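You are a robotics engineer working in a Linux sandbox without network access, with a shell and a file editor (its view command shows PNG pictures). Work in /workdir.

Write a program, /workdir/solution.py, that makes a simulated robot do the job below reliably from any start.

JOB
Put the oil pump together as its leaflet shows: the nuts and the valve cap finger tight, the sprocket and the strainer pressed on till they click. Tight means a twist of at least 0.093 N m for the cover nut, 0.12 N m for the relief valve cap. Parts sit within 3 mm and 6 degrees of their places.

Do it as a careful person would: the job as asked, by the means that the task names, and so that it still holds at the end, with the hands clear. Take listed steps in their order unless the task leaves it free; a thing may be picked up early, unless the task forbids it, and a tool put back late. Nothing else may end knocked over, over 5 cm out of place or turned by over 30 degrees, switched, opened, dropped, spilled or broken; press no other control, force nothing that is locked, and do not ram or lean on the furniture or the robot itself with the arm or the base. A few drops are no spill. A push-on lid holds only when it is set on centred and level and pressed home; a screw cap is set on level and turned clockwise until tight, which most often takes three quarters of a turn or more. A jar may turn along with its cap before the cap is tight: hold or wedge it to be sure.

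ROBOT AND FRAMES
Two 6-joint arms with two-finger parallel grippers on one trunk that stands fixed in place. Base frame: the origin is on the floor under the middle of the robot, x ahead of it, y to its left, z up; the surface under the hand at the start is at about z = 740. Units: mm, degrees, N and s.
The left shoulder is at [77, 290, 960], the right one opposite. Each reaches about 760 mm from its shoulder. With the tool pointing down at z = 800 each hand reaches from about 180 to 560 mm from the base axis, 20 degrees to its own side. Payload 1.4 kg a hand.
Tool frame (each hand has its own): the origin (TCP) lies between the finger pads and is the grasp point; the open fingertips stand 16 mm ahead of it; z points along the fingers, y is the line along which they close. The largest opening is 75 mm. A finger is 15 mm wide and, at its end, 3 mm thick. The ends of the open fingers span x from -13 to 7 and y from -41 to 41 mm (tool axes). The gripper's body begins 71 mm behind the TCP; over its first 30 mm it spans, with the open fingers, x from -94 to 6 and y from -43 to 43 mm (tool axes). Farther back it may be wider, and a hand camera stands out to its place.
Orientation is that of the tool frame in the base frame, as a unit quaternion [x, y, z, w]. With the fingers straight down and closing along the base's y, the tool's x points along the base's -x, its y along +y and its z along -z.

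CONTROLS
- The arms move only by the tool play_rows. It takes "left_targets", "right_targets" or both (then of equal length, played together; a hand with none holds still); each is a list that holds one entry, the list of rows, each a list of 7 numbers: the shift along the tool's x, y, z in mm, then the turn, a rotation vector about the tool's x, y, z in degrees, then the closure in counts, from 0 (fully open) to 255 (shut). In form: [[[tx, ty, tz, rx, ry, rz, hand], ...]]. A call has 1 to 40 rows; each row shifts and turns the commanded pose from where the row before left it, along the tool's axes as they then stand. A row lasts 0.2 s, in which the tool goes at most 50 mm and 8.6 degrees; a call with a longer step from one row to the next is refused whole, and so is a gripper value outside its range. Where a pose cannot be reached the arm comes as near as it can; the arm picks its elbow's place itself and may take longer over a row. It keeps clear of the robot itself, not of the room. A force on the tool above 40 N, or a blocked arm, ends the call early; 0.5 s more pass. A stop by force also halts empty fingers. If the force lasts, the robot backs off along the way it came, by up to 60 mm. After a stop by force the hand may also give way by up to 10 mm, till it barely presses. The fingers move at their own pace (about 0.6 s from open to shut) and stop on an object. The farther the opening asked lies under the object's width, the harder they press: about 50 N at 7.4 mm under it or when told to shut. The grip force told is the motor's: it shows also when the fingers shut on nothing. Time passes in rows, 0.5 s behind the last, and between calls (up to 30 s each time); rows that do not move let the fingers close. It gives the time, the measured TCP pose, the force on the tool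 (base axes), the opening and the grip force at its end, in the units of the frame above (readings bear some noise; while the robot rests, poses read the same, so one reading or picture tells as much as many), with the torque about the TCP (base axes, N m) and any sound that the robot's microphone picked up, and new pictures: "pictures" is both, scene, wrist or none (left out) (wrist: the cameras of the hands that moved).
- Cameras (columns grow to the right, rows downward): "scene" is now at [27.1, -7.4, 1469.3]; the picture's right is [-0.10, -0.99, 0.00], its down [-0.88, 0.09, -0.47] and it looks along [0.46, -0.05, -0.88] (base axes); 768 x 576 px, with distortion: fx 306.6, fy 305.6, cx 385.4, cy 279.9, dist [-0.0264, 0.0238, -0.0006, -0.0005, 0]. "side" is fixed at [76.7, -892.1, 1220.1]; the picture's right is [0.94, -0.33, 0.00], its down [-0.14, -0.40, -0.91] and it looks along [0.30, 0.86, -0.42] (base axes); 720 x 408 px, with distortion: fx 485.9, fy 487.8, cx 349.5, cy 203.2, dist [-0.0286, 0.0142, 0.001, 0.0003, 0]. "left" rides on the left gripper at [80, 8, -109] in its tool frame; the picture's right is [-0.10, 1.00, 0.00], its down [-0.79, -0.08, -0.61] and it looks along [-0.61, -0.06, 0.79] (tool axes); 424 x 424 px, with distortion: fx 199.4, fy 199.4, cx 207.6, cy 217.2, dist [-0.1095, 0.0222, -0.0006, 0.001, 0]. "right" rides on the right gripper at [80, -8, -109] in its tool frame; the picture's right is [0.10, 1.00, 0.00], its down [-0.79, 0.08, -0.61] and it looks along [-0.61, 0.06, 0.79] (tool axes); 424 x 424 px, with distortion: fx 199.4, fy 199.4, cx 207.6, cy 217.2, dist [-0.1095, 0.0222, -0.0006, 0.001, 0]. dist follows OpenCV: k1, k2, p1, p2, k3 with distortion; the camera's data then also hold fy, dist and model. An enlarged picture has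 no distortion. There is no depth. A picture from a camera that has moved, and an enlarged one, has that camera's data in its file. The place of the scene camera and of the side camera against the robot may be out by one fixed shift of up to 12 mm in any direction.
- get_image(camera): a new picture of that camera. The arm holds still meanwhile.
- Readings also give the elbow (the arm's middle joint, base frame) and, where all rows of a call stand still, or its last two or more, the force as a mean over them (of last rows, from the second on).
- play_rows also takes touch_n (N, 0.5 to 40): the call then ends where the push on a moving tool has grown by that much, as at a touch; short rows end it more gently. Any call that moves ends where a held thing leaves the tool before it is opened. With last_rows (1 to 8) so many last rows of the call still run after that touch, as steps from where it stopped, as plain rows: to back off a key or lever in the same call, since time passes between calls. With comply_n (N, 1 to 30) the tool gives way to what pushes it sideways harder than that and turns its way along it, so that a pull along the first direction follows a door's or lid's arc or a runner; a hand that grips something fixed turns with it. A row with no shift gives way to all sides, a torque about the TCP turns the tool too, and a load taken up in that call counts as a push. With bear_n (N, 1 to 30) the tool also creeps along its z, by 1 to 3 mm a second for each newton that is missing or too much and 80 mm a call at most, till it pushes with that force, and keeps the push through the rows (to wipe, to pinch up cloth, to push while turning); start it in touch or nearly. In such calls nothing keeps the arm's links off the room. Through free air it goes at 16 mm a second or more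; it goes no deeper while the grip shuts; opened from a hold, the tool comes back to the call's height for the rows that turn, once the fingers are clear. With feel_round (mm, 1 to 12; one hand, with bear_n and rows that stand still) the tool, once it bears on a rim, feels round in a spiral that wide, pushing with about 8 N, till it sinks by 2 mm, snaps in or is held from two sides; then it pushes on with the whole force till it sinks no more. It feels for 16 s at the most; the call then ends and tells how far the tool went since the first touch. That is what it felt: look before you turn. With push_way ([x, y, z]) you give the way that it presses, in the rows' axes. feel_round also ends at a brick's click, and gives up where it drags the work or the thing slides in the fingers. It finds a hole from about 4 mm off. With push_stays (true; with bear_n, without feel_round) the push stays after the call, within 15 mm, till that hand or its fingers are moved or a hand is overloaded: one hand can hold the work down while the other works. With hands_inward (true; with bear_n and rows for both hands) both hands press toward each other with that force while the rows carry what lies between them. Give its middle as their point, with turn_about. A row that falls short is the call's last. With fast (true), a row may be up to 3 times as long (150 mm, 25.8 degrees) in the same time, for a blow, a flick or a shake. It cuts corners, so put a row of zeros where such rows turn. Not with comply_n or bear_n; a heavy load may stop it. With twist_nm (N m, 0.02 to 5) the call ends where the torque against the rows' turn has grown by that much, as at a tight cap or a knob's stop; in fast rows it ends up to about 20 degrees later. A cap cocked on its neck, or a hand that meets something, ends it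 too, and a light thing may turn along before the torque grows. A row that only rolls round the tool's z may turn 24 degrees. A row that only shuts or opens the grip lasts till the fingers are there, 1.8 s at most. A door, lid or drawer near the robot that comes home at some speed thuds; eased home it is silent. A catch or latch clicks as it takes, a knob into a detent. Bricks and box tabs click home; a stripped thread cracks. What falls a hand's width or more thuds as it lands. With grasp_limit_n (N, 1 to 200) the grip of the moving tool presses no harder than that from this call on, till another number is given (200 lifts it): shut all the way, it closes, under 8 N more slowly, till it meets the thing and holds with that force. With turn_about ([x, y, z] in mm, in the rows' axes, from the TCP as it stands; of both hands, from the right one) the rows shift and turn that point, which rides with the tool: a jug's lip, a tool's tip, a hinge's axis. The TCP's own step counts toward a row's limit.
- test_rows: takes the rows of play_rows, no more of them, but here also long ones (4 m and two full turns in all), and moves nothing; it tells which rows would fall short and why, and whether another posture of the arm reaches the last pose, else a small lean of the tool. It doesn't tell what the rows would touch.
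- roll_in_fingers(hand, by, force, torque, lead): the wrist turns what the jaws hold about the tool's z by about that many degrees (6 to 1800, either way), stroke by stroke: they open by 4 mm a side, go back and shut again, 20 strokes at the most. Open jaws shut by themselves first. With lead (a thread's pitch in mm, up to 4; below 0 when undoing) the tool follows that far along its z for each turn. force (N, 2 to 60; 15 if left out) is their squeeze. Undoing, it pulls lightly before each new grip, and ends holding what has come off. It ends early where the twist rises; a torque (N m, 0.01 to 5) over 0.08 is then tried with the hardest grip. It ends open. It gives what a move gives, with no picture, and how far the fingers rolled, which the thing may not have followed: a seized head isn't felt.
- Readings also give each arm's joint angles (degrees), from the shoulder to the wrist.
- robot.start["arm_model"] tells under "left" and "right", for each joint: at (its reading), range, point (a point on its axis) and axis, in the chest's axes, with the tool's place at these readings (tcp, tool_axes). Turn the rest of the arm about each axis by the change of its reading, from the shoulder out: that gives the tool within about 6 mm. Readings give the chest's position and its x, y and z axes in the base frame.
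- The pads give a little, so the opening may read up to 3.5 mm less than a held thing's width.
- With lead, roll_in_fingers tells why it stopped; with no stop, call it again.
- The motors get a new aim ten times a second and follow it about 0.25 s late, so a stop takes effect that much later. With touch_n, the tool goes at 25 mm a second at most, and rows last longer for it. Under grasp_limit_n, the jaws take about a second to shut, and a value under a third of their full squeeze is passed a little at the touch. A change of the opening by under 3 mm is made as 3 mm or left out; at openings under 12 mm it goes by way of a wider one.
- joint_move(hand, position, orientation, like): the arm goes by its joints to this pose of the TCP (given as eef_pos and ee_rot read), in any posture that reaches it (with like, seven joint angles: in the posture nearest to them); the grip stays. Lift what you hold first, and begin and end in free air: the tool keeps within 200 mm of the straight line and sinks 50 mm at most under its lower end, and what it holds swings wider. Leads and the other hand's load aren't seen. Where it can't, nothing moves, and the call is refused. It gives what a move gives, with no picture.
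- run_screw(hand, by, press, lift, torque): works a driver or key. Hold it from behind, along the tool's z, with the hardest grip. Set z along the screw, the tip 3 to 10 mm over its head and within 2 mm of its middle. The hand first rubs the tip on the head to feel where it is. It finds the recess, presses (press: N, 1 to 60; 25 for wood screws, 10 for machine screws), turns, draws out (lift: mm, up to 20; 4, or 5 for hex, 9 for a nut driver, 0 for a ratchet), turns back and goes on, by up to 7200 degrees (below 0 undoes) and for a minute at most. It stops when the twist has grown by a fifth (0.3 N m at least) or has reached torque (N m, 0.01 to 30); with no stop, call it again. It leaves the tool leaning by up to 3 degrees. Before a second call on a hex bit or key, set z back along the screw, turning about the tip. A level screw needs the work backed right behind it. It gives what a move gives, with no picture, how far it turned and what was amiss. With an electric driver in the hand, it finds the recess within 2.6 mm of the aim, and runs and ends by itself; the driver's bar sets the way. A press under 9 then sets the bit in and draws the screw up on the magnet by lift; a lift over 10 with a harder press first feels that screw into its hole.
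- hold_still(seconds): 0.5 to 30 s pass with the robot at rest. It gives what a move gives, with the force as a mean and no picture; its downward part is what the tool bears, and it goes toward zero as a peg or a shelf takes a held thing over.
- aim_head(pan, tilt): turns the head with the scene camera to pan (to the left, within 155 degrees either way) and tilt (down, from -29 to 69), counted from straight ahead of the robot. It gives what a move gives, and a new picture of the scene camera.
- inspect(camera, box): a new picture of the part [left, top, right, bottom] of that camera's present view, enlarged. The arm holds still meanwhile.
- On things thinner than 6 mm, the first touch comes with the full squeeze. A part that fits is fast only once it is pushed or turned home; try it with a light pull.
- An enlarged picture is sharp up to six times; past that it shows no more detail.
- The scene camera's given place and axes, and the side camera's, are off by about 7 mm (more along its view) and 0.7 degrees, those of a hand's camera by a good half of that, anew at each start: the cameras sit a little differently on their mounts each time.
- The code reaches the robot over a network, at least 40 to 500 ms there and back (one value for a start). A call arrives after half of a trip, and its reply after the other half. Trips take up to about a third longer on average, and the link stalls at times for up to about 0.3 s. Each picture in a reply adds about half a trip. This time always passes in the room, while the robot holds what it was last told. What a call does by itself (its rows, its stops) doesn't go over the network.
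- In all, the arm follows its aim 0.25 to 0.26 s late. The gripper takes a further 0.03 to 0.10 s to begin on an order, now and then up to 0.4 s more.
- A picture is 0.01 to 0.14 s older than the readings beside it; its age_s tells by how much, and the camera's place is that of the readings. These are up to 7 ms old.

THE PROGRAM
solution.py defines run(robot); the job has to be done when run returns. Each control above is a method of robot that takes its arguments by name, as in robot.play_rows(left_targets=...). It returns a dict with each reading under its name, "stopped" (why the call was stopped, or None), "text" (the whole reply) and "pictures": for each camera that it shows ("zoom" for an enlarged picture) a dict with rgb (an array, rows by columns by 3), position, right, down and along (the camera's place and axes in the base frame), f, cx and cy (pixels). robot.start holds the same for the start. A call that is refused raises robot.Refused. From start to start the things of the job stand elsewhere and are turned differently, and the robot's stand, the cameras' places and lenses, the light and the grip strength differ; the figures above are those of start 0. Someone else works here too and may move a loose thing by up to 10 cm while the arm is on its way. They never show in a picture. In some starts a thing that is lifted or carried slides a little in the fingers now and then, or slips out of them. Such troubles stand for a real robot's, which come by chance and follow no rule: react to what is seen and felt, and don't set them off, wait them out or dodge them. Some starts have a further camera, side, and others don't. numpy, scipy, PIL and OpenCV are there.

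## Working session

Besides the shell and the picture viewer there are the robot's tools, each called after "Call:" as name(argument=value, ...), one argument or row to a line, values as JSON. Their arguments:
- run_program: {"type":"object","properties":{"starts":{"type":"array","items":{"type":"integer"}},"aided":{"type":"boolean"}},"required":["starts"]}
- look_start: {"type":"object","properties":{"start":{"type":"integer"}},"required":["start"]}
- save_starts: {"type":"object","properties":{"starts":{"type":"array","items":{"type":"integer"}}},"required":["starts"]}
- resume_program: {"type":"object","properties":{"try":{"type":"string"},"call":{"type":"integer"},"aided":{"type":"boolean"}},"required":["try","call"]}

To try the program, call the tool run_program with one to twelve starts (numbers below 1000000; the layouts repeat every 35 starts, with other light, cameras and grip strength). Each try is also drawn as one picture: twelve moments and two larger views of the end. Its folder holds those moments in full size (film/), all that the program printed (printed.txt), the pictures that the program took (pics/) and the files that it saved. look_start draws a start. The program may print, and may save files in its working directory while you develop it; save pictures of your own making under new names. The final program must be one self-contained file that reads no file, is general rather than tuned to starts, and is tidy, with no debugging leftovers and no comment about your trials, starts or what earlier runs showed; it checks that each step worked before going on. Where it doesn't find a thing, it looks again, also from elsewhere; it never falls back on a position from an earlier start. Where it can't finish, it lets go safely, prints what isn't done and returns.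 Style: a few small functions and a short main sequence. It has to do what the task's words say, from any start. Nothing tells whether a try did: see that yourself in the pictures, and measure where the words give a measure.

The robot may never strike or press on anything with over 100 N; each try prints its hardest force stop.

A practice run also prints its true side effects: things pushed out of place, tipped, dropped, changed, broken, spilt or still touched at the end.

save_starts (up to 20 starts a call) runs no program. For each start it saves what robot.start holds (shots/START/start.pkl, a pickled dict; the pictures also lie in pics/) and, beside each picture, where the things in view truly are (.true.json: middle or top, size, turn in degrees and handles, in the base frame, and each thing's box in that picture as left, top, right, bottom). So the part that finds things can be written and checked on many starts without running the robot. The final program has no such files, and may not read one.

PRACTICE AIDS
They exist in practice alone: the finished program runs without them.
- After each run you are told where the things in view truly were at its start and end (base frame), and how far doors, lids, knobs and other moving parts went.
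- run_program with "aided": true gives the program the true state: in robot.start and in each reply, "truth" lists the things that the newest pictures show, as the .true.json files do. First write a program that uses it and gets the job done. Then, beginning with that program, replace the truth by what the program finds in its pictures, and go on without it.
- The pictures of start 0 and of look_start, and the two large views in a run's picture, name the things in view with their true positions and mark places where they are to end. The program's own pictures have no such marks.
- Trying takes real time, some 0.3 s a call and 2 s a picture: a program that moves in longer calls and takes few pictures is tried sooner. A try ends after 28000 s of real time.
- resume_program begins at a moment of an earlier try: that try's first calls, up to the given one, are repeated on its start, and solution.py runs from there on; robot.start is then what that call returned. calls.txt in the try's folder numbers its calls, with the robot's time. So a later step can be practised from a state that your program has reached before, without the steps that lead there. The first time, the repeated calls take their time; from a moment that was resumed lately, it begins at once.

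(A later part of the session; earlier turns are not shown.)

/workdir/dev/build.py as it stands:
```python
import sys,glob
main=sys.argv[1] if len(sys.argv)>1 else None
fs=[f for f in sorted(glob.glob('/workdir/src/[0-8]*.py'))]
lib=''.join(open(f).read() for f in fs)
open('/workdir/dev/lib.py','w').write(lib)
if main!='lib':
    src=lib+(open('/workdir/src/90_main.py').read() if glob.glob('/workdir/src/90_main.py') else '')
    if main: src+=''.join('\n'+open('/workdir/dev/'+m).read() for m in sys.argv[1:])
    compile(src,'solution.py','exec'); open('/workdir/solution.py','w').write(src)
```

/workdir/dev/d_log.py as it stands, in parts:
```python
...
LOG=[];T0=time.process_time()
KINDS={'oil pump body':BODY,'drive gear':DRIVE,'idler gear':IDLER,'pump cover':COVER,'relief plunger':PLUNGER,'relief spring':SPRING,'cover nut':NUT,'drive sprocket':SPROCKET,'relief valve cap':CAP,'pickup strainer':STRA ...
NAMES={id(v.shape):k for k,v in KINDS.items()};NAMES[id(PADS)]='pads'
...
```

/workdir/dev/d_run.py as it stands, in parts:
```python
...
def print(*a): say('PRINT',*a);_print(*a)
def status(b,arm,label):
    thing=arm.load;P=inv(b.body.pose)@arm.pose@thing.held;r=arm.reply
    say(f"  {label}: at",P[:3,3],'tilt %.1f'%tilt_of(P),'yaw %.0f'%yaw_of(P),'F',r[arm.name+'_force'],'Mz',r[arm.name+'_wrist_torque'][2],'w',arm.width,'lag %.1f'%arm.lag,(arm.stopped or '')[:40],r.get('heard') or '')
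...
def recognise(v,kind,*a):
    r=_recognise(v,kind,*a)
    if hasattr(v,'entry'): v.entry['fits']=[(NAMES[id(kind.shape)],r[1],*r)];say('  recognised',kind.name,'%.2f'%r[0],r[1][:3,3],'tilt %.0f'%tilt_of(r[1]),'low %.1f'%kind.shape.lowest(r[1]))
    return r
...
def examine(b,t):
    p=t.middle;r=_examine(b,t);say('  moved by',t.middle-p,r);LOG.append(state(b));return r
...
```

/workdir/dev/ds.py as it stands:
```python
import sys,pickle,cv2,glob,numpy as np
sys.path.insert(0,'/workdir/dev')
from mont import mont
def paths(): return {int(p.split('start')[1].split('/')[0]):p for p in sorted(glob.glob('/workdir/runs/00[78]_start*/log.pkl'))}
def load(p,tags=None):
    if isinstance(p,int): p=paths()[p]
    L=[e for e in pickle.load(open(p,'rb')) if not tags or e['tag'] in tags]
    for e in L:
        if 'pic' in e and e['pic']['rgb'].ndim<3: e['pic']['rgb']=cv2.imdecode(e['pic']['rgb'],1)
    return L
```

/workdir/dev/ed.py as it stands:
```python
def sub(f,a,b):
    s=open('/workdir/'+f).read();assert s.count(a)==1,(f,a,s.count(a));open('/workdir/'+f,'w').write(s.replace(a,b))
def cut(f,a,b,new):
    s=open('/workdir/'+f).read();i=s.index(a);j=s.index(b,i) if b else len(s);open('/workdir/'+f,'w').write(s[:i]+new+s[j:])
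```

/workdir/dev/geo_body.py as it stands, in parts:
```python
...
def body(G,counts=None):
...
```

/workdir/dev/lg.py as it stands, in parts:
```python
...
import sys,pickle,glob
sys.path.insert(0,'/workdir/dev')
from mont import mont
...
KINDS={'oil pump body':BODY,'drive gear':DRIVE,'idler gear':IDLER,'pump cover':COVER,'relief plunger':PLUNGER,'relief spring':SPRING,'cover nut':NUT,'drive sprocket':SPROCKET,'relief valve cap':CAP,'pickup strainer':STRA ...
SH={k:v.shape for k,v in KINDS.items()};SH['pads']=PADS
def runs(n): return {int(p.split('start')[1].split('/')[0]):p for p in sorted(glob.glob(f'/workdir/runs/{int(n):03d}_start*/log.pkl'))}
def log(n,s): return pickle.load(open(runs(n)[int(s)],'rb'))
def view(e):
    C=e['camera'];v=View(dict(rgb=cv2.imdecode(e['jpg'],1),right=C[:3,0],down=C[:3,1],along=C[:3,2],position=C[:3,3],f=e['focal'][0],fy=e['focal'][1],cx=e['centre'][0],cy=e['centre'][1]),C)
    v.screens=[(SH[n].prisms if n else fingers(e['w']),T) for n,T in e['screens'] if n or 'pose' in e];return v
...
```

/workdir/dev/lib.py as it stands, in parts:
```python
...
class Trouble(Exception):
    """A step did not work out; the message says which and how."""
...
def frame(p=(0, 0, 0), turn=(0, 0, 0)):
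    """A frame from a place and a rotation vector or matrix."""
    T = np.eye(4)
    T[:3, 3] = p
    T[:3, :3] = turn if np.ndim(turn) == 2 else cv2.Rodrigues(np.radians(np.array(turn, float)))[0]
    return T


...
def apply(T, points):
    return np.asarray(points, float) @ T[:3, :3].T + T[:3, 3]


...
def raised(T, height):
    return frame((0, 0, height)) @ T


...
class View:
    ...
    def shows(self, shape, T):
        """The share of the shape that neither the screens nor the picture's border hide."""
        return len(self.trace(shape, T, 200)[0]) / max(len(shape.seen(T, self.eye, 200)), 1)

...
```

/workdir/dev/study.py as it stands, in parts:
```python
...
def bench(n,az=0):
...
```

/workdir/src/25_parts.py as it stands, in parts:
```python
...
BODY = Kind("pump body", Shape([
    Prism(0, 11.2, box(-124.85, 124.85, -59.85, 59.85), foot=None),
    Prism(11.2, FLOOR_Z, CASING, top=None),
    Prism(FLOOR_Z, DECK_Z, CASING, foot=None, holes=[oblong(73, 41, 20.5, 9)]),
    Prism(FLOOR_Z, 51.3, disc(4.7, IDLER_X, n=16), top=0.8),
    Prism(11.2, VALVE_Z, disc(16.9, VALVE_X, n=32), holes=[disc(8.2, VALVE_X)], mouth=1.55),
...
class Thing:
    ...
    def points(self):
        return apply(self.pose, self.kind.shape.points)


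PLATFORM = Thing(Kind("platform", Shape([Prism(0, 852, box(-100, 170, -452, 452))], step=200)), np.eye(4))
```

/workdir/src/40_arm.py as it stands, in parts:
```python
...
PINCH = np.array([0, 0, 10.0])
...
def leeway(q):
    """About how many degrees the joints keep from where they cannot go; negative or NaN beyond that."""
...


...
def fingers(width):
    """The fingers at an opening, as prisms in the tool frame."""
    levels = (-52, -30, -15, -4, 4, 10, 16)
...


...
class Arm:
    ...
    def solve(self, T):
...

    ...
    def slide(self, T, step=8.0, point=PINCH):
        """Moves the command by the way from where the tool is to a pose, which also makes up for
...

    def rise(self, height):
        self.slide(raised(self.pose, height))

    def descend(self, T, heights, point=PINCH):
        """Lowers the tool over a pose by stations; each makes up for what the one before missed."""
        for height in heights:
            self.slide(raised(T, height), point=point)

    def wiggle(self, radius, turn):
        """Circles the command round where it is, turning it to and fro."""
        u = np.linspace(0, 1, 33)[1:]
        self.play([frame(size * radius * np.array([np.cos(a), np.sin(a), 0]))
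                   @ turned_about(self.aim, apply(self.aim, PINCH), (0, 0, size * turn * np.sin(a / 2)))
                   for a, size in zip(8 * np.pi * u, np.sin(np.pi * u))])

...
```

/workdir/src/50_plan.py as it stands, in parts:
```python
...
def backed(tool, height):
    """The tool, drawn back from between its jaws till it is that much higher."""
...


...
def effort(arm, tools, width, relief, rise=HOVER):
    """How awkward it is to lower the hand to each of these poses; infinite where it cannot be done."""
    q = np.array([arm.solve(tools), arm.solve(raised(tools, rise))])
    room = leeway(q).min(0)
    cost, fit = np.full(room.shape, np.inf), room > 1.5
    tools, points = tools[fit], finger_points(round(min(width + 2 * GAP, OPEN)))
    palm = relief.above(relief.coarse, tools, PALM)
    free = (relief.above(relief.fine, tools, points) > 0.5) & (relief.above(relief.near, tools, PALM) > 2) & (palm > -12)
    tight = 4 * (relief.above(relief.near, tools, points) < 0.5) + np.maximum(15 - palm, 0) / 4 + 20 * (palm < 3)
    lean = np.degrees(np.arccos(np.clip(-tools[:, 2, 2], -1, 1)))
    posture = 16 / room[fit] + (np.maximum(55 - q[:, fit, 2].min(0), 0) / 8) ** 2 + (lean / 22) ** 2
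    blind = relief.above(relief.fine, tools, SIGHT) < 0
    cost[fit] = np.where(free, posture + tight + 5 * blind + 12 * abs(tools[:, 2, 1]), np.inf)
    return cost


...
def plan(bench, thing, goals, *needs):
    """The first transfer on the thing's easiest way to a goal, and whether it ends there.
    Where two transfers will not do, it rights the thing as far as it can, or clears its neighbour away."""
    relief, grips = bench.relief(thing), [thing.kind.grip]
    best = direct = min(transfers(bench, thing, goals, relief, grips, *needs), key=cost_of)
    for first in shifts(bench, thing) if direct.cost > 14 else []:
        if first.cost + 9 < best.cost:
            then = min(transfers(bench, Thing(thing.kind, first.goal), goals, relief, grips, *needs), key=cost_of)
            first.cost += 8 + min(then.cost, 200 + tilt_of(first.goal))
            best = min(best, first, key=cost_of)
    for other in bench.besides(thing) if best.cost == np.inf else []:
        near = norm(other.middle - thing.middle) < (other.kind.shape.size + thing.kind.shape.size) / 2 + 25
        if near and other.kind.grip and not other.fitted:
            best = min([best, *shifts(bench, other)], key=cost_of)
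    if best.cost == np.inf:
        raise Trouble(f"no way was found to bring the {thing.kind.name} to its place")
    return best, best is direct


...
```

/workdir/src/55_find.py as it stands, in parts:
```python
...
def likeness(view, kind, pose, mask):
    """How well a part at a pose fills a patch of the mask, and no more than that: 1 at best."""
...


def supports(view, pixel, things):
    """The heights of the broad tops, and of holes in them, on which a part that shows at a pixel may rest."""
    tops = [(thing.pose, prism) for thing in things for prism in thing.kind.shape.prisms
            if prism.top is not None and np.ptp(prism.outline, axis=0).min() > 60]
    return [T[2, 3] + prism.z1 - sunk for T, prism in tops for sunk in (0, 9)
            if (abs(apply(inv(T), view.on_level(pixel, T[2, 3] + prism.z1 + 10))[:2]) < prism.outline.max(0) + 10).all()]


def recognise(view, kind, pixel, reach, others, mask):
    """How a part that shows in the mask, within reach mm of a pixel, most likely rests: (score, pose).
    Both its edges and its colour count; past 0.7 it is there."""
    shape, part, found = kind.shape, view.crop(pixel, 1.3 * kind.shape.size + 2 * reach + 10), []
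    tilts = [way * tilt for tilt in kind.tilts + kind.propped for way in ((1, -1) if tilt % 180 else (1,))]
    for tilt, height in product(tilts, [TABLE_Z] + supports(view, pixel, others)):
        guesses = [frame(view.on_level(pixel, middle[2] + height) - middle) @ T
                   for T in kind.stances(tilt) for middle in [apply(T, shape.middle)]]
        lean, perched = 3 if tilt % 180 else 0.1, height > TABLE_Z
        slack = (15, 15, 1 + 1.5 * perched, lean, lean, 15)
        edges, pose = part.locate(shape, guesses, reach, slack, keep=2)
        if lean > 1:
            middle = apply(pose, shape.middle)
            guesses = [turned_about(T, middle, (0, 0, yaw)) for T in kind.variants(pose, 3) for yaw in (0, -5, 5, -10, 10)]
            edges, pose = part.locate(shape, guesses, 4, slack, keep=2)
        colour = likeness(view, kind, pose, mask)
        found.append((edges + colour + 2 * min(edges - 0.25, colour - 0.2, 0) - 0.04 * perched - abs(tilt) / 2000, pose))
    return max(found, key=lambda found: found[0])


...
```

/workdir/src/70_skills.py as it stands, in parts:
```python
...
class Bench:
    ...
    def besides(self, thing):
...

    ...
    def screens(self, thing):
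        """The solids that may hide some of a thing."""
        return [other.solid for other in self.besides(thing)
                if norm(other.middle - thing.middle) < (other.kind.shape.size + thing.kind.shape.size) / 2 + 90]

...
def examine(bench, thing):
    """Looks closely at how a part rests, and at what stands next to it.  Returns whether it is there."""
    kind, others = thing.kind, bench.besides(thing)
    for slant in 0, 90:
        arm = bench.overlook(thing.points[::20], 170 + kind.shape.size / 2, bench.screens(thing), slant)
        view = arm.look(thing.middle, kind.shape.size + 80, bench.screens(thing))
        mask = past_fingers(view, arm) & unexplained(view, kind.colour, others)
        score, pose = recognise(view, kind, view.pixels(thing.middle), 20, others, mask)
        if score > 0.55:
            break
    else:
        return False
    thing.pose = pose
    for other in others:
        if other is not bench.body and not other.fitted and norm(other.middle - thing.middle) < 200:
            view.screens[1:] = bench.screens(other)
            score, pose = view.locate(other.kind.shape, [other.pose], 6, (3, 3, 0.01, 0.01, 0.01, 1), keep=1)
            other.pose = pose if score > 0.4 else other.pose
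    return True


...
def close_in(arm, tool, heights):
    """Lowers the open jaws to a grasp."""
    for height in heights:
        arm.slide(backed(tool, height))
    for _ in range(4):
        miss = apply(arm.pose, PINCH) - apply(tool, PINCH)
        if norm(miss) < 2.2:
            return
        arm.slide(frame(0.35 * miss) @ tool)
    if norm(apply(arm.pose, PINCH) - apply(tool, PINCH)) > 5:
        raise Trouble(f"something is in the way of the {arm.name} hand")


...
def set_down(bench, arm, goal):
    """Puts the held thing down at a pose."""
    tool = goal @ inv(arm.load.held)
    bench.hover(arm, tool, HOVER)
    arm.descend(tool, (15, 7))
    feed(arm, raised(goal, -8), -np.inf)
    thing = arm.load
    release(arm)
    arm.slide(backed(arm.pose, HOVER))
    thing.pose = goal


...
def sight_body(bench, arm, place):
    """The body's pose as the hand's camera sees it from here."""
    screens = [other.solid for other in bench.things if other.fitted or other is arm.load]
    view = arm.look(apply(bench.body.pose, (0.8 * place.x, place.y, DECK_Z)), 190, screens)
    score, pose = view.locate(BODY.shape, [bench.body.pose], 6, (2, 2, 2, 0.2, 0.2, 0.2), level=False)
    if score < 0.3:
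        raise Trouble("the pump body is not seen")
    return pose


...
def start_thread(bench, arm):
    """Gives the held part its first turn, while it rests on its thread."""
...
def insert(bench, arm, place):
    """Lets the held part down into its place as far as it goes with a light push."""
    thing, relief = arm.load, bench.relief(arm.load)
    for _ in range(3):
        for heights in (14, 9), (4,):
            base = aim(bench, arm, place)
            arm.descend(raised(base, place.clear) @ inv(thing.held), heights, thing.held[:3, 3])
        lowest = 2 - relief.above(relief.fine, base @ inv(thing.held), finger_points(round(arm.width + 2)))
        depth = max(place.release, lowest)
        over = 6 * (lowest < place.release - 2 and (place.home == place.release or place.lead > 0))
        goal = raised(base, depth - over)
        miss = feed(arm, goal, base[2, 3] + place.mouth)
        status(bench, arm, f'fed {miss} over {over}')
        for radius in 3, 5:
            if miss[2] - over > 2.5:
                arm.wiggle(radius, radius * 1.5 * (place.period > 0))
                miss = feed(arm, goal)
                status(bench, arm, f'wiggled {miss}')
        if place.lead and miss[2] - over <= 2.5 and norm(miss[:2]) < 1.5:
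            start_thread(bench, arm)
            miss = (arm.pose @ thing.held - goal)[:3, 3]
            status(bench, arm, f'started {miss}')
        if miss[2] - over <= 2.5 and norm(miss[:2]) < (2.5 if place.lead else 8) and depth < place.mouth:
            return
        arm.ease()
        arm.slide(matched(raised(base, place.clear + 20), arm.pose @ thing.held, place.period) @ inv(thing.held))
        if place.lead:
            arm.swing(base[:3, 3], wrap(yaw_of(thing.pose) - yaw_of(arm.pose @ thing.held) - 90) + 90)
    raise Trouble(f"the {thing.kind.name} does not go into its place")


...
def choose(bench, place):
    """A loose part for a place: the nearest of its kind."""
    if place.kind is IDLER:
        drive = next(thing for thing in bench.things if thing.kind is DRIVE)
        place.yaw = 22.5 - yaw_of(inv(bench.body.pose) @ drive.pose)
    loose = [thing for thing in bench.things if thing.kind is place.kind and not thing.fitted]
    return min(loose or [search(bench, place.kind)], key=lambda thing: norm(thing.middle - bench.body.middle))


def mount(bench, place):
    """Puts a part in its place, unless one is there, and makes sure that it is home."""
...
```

```bash
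cd /workdir/dev; export OPENBLAS_NUM_THREADS=1; cat > /tmp/e6.py <<'E'
import sys;sys.path.insert(0,'/workdir/dev')
from ed import *
F='src/55_find.py'
sub(F,'''def supports(view, pixel, things):
    """The heights of the broad tops, and of holes in them, on which a part that shows at a pixel may rest."""''','''def supports(view, kind, pixel, things):
    """The heights of the broad tops, and of holes in them, on which a part that shows at a pixel may rest."""''')
sub(F,"for T, prism in tops for sunk in (0, 9)\n","for T, prism in tops for sunk in (0, 9)[:1 + (kind.grip[1] > 9)]\n")
sub(F,'''def recognise(view, kind, pixel, reach, others, mask):
    """How a part that shows in the mask, within reach mm of a pixel, most likely rests: (score, pose).
    Both its edges and its colour count; past 0.7 it is there."""''','''def recognise(view, kind, pixel, reach, others, mask, credit=-1):
    """How a part that shows in the mask, within reach mm of a pixel, most likely rests: (score, pose).
    Its edges count, and its colour for no less than the credit; past 0.7 it is there."""''')
sub(F,"supports(view, pixel, others)","supports(view, kind, pixel, others)")
sub(F,"colour = likeness(view, kind, pose, mask)\n","colour = max(likeness(view, kind, pose, mask), credit)\n")
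F='src/70_skills.py'
sub(F,"20, others, mask)\n        if score > 0.55:","20, others, mask, 0.2)\n        if score > 0.7:")
sub(F,'''        return [other.solid for other in self.besides(thing)
                if norm(other.middle - thing.middle) < (other.kind.shape.size + thing.kind.shape.size) / 2 + 90]''','''        return [PLATFORM.solid] + [other.solid for other in self.besides(thing) if other.gap(thing) < 90]''')
sub('src/50_plan.py','''        near = norm(other.middle - thing.middle) < (other.kind.shape.size + thing.kind.shape.size) / 2 + 25
        if near and other.kind.grip and not other.fitted:''','''        if other.kind.grip and not other.fitted and other.gap(thing) < 25:''')
sub('src/25_parts.py','''        return apply(self.pose, self.kind.shape.points)
''','''        return apply(self.pose, self.kind.shape.points)

    def gap(self, other):
        return norm(other.middle - self.middle) - (other.kind.shape.size + self.kind.shape.size) / 2
''')
sub(F,'''    if score < 0.3:
        raise Trouble("the pump body is not seen")
    return pose''','''    if view.shows(BODY.shape, bench.body.pose) < 0.08:
        return bench.body.pose
    if score < 0.3:
        raise Trouble("the pump body is not seen")
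    return pose''')
sub(F,'''        if place.lead and miss[2] - over <= 2.5 and norm(miss[:2]) < 1.5:
            start_thread(bench, arm)
            miss = (arm.pose @ thing.held - goal)[:3, 3]
            status(bench, arm, f'started {miss}')
        if miss[2] - over <= 2.5 and norm(miss[:2]) < (2.5 if place.lead else 8) and depth < place.mouth:
            return
''','''        down = miss[2] - over <= 2.5 and depth < place.mouth and norm(miss[:2]) < (1.5 if place.lead else 8)
        if down and place.lead:
            start_thread(bench, arm)
            miss = (arm.pose @ thing.held - goal)[:3, 3]
            status(bench, arm, f'started {miss}')
            down = miss[2] - over <= 3 and norm(miss[:2]) < 4
        if down:
            return
''')
sub(F,"    for _ in range(3):\n        for heights in (14, 9), (4,):","    for _ in range(4):\n        for heights in (14, 9), (4,):")
sub(F,'''    for height in heights:
        arm.slide(backed(tool, height))
    for _ in range(4):
        miss = apply(arm.pose, PINCH) - apply(tool, PINCH)
        if norm(miss) < 2.2:
            return
''','''    arm.approach([backed(tool, height) for height in heights])
    for _ in range(4):
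        miss = apply(arm.pose, PINCH) - apply(tool, PINCH)
        if norm(miss) < 2.2 or arm.stopped:
            break
''')
sub(F,"arm.descend(tool, (15, 7))","arm.approach([raised(tool, 15), raised(tool, 7)])")
sub(F,"arm.descend(raised(base, place.clear) @ inv(thing.held), heights, thing.held[:3, 3])","arm.approach([raised(base, place.clear + height) @ inv(thing.held) for height in heights], thing.held[:3, 3])")
sub(F,'''    loose = [thing for thing in bench.things if thing.kind is place.kind and not thing.fitted]
''','''    loose = [thing for thing in bench.things if thing.kind is place.kind and not thing.fitted]
    if bench.whim:
        phantoms = [thing for thing in loose if not examine(bench, thing)]
        bench.things, loose = ([thing for thing in things if thing not in phantoms] for things in (bench.things, loose))
''')
sub(F,'"""A loose part for a place: the nearest of its kind."""','"""A loose part for a place: the nearest of its kind.  After trouble, only those seen from close by count."""')
F='src/40_arm.py'
cut(F,"    def rise(self, height):","    def wiggle",'''    def rise(self, height):
        """Lifts the tool; where that is out of reach, an empty one is drawn back along its fingers."""
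        up = raised(self.pose, height)
        self.slide(up if self.load or leeway(self.solve(up)) > 0 else self.pose @ frame((0, 0, -height)))

    def approach(self, stations, point=PINCH):
        """Takes the tool through poses; each makes up for what the one before missed."""
        for T in stations:
            self.slide(T, point=point)
            if self.stopped:
                break

''')
sub('src/50_plan.py',"np.maximum(15 - palm, 0) / 4 + 20 * (palm < 3)","np.maximum(20 - palm, 0) ** 2 / 18")
E
python3 /tmp/e6.py; grep -n "descend" ../src/*.py; python3 build.py d_log.py d_run.py; python3 - <<'E'
from lg import *
L=log(20,55)
for i in 924,928: v=view(L[i]);print(v.shows(BODY.shape,L[i]['fits'][0][1]))
S=[]
for s in runs(20):
    for e in log(20,s):
        if e['tag']=='look' and e['by'][-1]=='sight_body': S.append((round(view(e).shows(BODY.shape,e['fits'][0][1]),2),round(e['fits'][0][2],2),s))
print(sorted(S)[:24])
E
cat study4.py
```

```text
0.05844155844155844
0.05263157894736842
[(0.05, 0.15, 55), (0.06, 0.42, 55), (0.14, 0.35, 55), (0.14, 0.6, 54), (0.14, 0.68, 54), (0.15, 0.32, 53), (0.15, 0.49, 53), (0.15, 0.5, 53), (0.15, 0.61, 53), (0.15, 0.69, 54), (0.16, 0.47, 53), (0.16, 0.52, 55), (0.16, 0.59, 53), (0.16, 0.63, 79), (0.16, 0.74, 79), (0.17, 0.53, 58), (0.18, 0.54, 58), (0.19, 0.52, 58), (0.19, 0.54, 79), (0.19, 0.58, 57), (0.19, 0.61, 55), (0.19, 0.73, 54), (0.2, 0.59, 57), (0.2, 0.7, 101)]
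from study import *
FIX={k.name:k for k in (PLATFORM.kind,CAR,LEAFLET)};BYNAME={k.name:k for k in KINDS.values()}
SEEN=pickle.load(open('/tmp/benches.pkl','rb'))
def seen(n):
    b=bench(n);b.things=[Thing(BYNAME[k],T) for k,T in SEEN[n][0]];b.body=b.things[0];b.fixtures=[Thing(FIX[k],T) for k,T in SEEN[n][1]];return b
def go(b,label,only=None):
    b.table=np.float32(box(min(t.pose[0,3] for t in b.things)-60,900,-800,450))
    out=[]
    for place in leaflet():
        t=next((t for t in b.things if t.kind is place.kind and not t.fitted),None)
        if t is None: out.append('-');continue
        r='.'
        if only is None or only(t):
            goals=np.array([b.body.pose@place.at(place.release,yaw) for yaw in np.arange(0,360,place.period or 10)])
            rise=max(place.clear,DECK_Z)+20-place.release;t0=time.time();rel=b.relief(t)
            r=''
            try:
                for k in range(5):
                    x,f=plan(b,t,goals,place.period>0,rise,(0,-40,-80) if place.lead else (0,));tool=x.thing.pose@x.grasp
                    if f: r+=f"{x.cost:.0f}";break
                    r+=f"<{x.thing.kind.name[:4]}{tilt_of(x.thing.pose):.0f}>{tilt_of(x.goal):.0f} g{x.grip[1]} r{np.degrees(np.arcsin(abs(tool[2,1]))):.0f} {x.cost:.0f}>";x.thing.pose=x.goal
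            except Trouble:
                c=min(effort(a,t.pose@grasps(t,t.kind.grip),t.kind.grip[2],rel).min() for a in b.arms);c0=min(effort(a,t.pose@grasps(t,t.kind.grip),t.kind.grip[2],Relief([])).min() for a in b.arms)
                r+=f"NO[{t.kind.name} take {c:.0f} free {c0:.0f} at {t.pose[:2,3].round()} tilt {tilt_of(t.pose):.0f}]"
            if time.time()-t0>8: r+=f"({time.time()-t0:.0f}s)"
        t.pose=b.body.pose@place.at(place.home);t.fitted=True;place.part=t
        if place.lead and only is None:
            try: r+=f"/{station(b,place,(60,120,180))[2]}"
            except Trouble: r+='/NO'
        out.append(r)
    print(label,b.body.pose[:2,3].round(),' '.join(out),flush=True)
if __name__=='__main__':
    for n in list(map(int,sys.argv[2:])) or range(35):
        if sys.argv[1]=='a': go(seen(n) if n in SEEN else bench(n),f"{n}{'s'*(n in SEEN)}")
        elif n not in SEEN:
            for az in (90,180,270): go(bench(n,az),f'{n}+{az}',lambda t:tilt_of(t.pose)>5)
```

```bash
cd /workdir/dev; export OPENBLAS_NUM_THREADS=1; sed -i "s/'valve board':VALVE_BOARD}/'valve board':VALVE_BOARD,'platform':PLATFORM.kind}/" d_log.py; sed -i "s/SH\['pads'\]=PADS/SH['pads']=PADS;SH['platform']=PLATFORM.kind.shape/" lg.py; python3 build.py d_log.py d_run.py; (timeout 550 python3 study4.py a $(seq 0 17) > /tmp/s4a.txt 2>&1 &  timeout 550 python3 study4.py a $(seq 18 34) > /tmp/s4b.txt 2>&1; wait); cat /tmp/s4a.txt /tmp/s4b.txt | cut -c1-230
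```

```text
0s [486. -19.] 5 3 5 4/120 3/180 1/180 4 4 6/60 3 7
1s [483. -15.] 8 4 3 2/180 3/120 5/180 1 1 2/180 3 7
2s [557.  30.] <driv108>108 g15 r0 58><driv108>108 g65 r0 24>15 6 15 7/60 <nut0>0 g4.5 r0 15>6/60 14/120 5 5 5/120 5 8
3 [288. 322.] 1 1 1 1/180 <nut0>0 g4.5 r0 10>1/180 7/60 6 6 1/180 1 <stra74>74 g56 r0 16>6
4 [525. -72.] 7 7 3 5/60 2/180 1/180 7 14 10/60 6 7
5 [453.  38.] 2 2 2 6/120 3/180 1/180 5 5 8/120 1 12
6s [457.  95.] 1 1 2 2/180 9/180 7/180 2 2 2/120 1 <stra74>74 g56 r0 16>6
7 [513. -39.] 10 5 5 7/60 2/180 2/180 8 8 11/60 2 <stra74>74 g56 r0 21>6
8s [394.  14.] 2 1 2 1/180 3/180 9/180 <plun90>90 g12.5 r0 19>9 1 5/180 1 7
9s [398. -58.] 3 1 2 1/180 1/180 1/180 1 1 <valv103>104 g11.5 r0 320><valv104>46 g11.5 r0 27>8/180 3 14
10s [542. -70.] 9 8 5 7/60 5/120 1/180 11 8 13/60 7 7
11s [533.  60.] 12 <idle91>0 g13 r0 28>3 4 2/120 5/120 8/60 2 11 2/120 12 13
12s [390. -51.] 10 5 2 1/180 1/180 1/180 7 1 1/180 2 15
13s [346.  51.] 2 1 1 2/180 3/180 3/180 4 3 5/180 2 13
14 [545.  92.] 3 3 4 5/60 3/120 1/180 6 6 8/60 3 9
15 [546.  66.] 3 4 5 6/60 5/60 6/120 5 5 6/60 2 11
16s [ 518. -150.] 3 49 10 13/120 1/180 59/180 5 45 7/60 2 10
17 [430. -66.] 3 1 1 1/180 4/120 1/180 1 1 1/180 3 7
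18 [546.  57.] 3 4 8 8/60 3/60 2/120 5 5 7/60 4 <stra74>74 g56 r0 19>6
19 [431. -23.] 2 2 2 5/180 3/180 1/180 1 2 1/180 4 9
20 [ 457. -142.] 7 3 <cove0>0 g19 r0 12>3 1/180 11/180 1/180 1 1 5/180 7 7
21 [434.  40.] 8 4 2 1/180 2/120 5/180 1 1 1/180 2 11
22 [466.  77.] 4 1 1 2/180 1/180 1/180 5 3 10/120 8 10
23 [360.   4.] 5 1 1 1/180 2/180 2/180 1 3 2/180 2 9
24 [473.   7.] 3 2 3 1/180 3/120 6/60 2 1 1/180 3 7
25 [384. -61.] 3 1 2 7/180 5/180 1/180 1 3 1/180 2 7
26s [ 354. -315.] 1 1 5 1/180 - - 1 - - 1 11
27 [401. 133.] 1 1 1 7/180 <spro21>0 g8 r0 1>1/180 2/180 1 8 3/180 1 9
28s [498. -36.] 4 3 3 2/180 6/60 3/120 5 3 2/180 4 5
29 [452. -24.] 3 3 2 1/180 2/120 1/180 2 1 1/180 2 7
30 [411. -63.] 5 2 4 1/180 1/180 1/180 2 3 6/180 3 <stra74>74 g56 r0 18>6
31s [ 293. -128.] 2 2 2 5/180 3/180 1/180 1 15 <valv47>46 g11.5 r11 22>5/180 2 7
32 [460.  36.] 2 2 2 3/120 2/180 3/180 1 6 5/180 1 7
33 [350.   1.] 5 3 1 1/180 1/180 1/180 1 3 1/180 1 <stra74>74 g56 r0 22>6
34 [393.   6.] 3 1 2 1/180 1/180 1/180 3 1 3/180 2 7
```

```bash
cd /workdir/dev; export OPENBLAS_NUM_THREADS=1; time timeout 500 python3 mock.py 9
```

```text
The oil pump is assembled.
MB 307 cpu 40 calls 540 looks 179
start 9 time 1453 looks 179
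real	0m39.937s
user	0m40.266s
sys	0m0.388s
```

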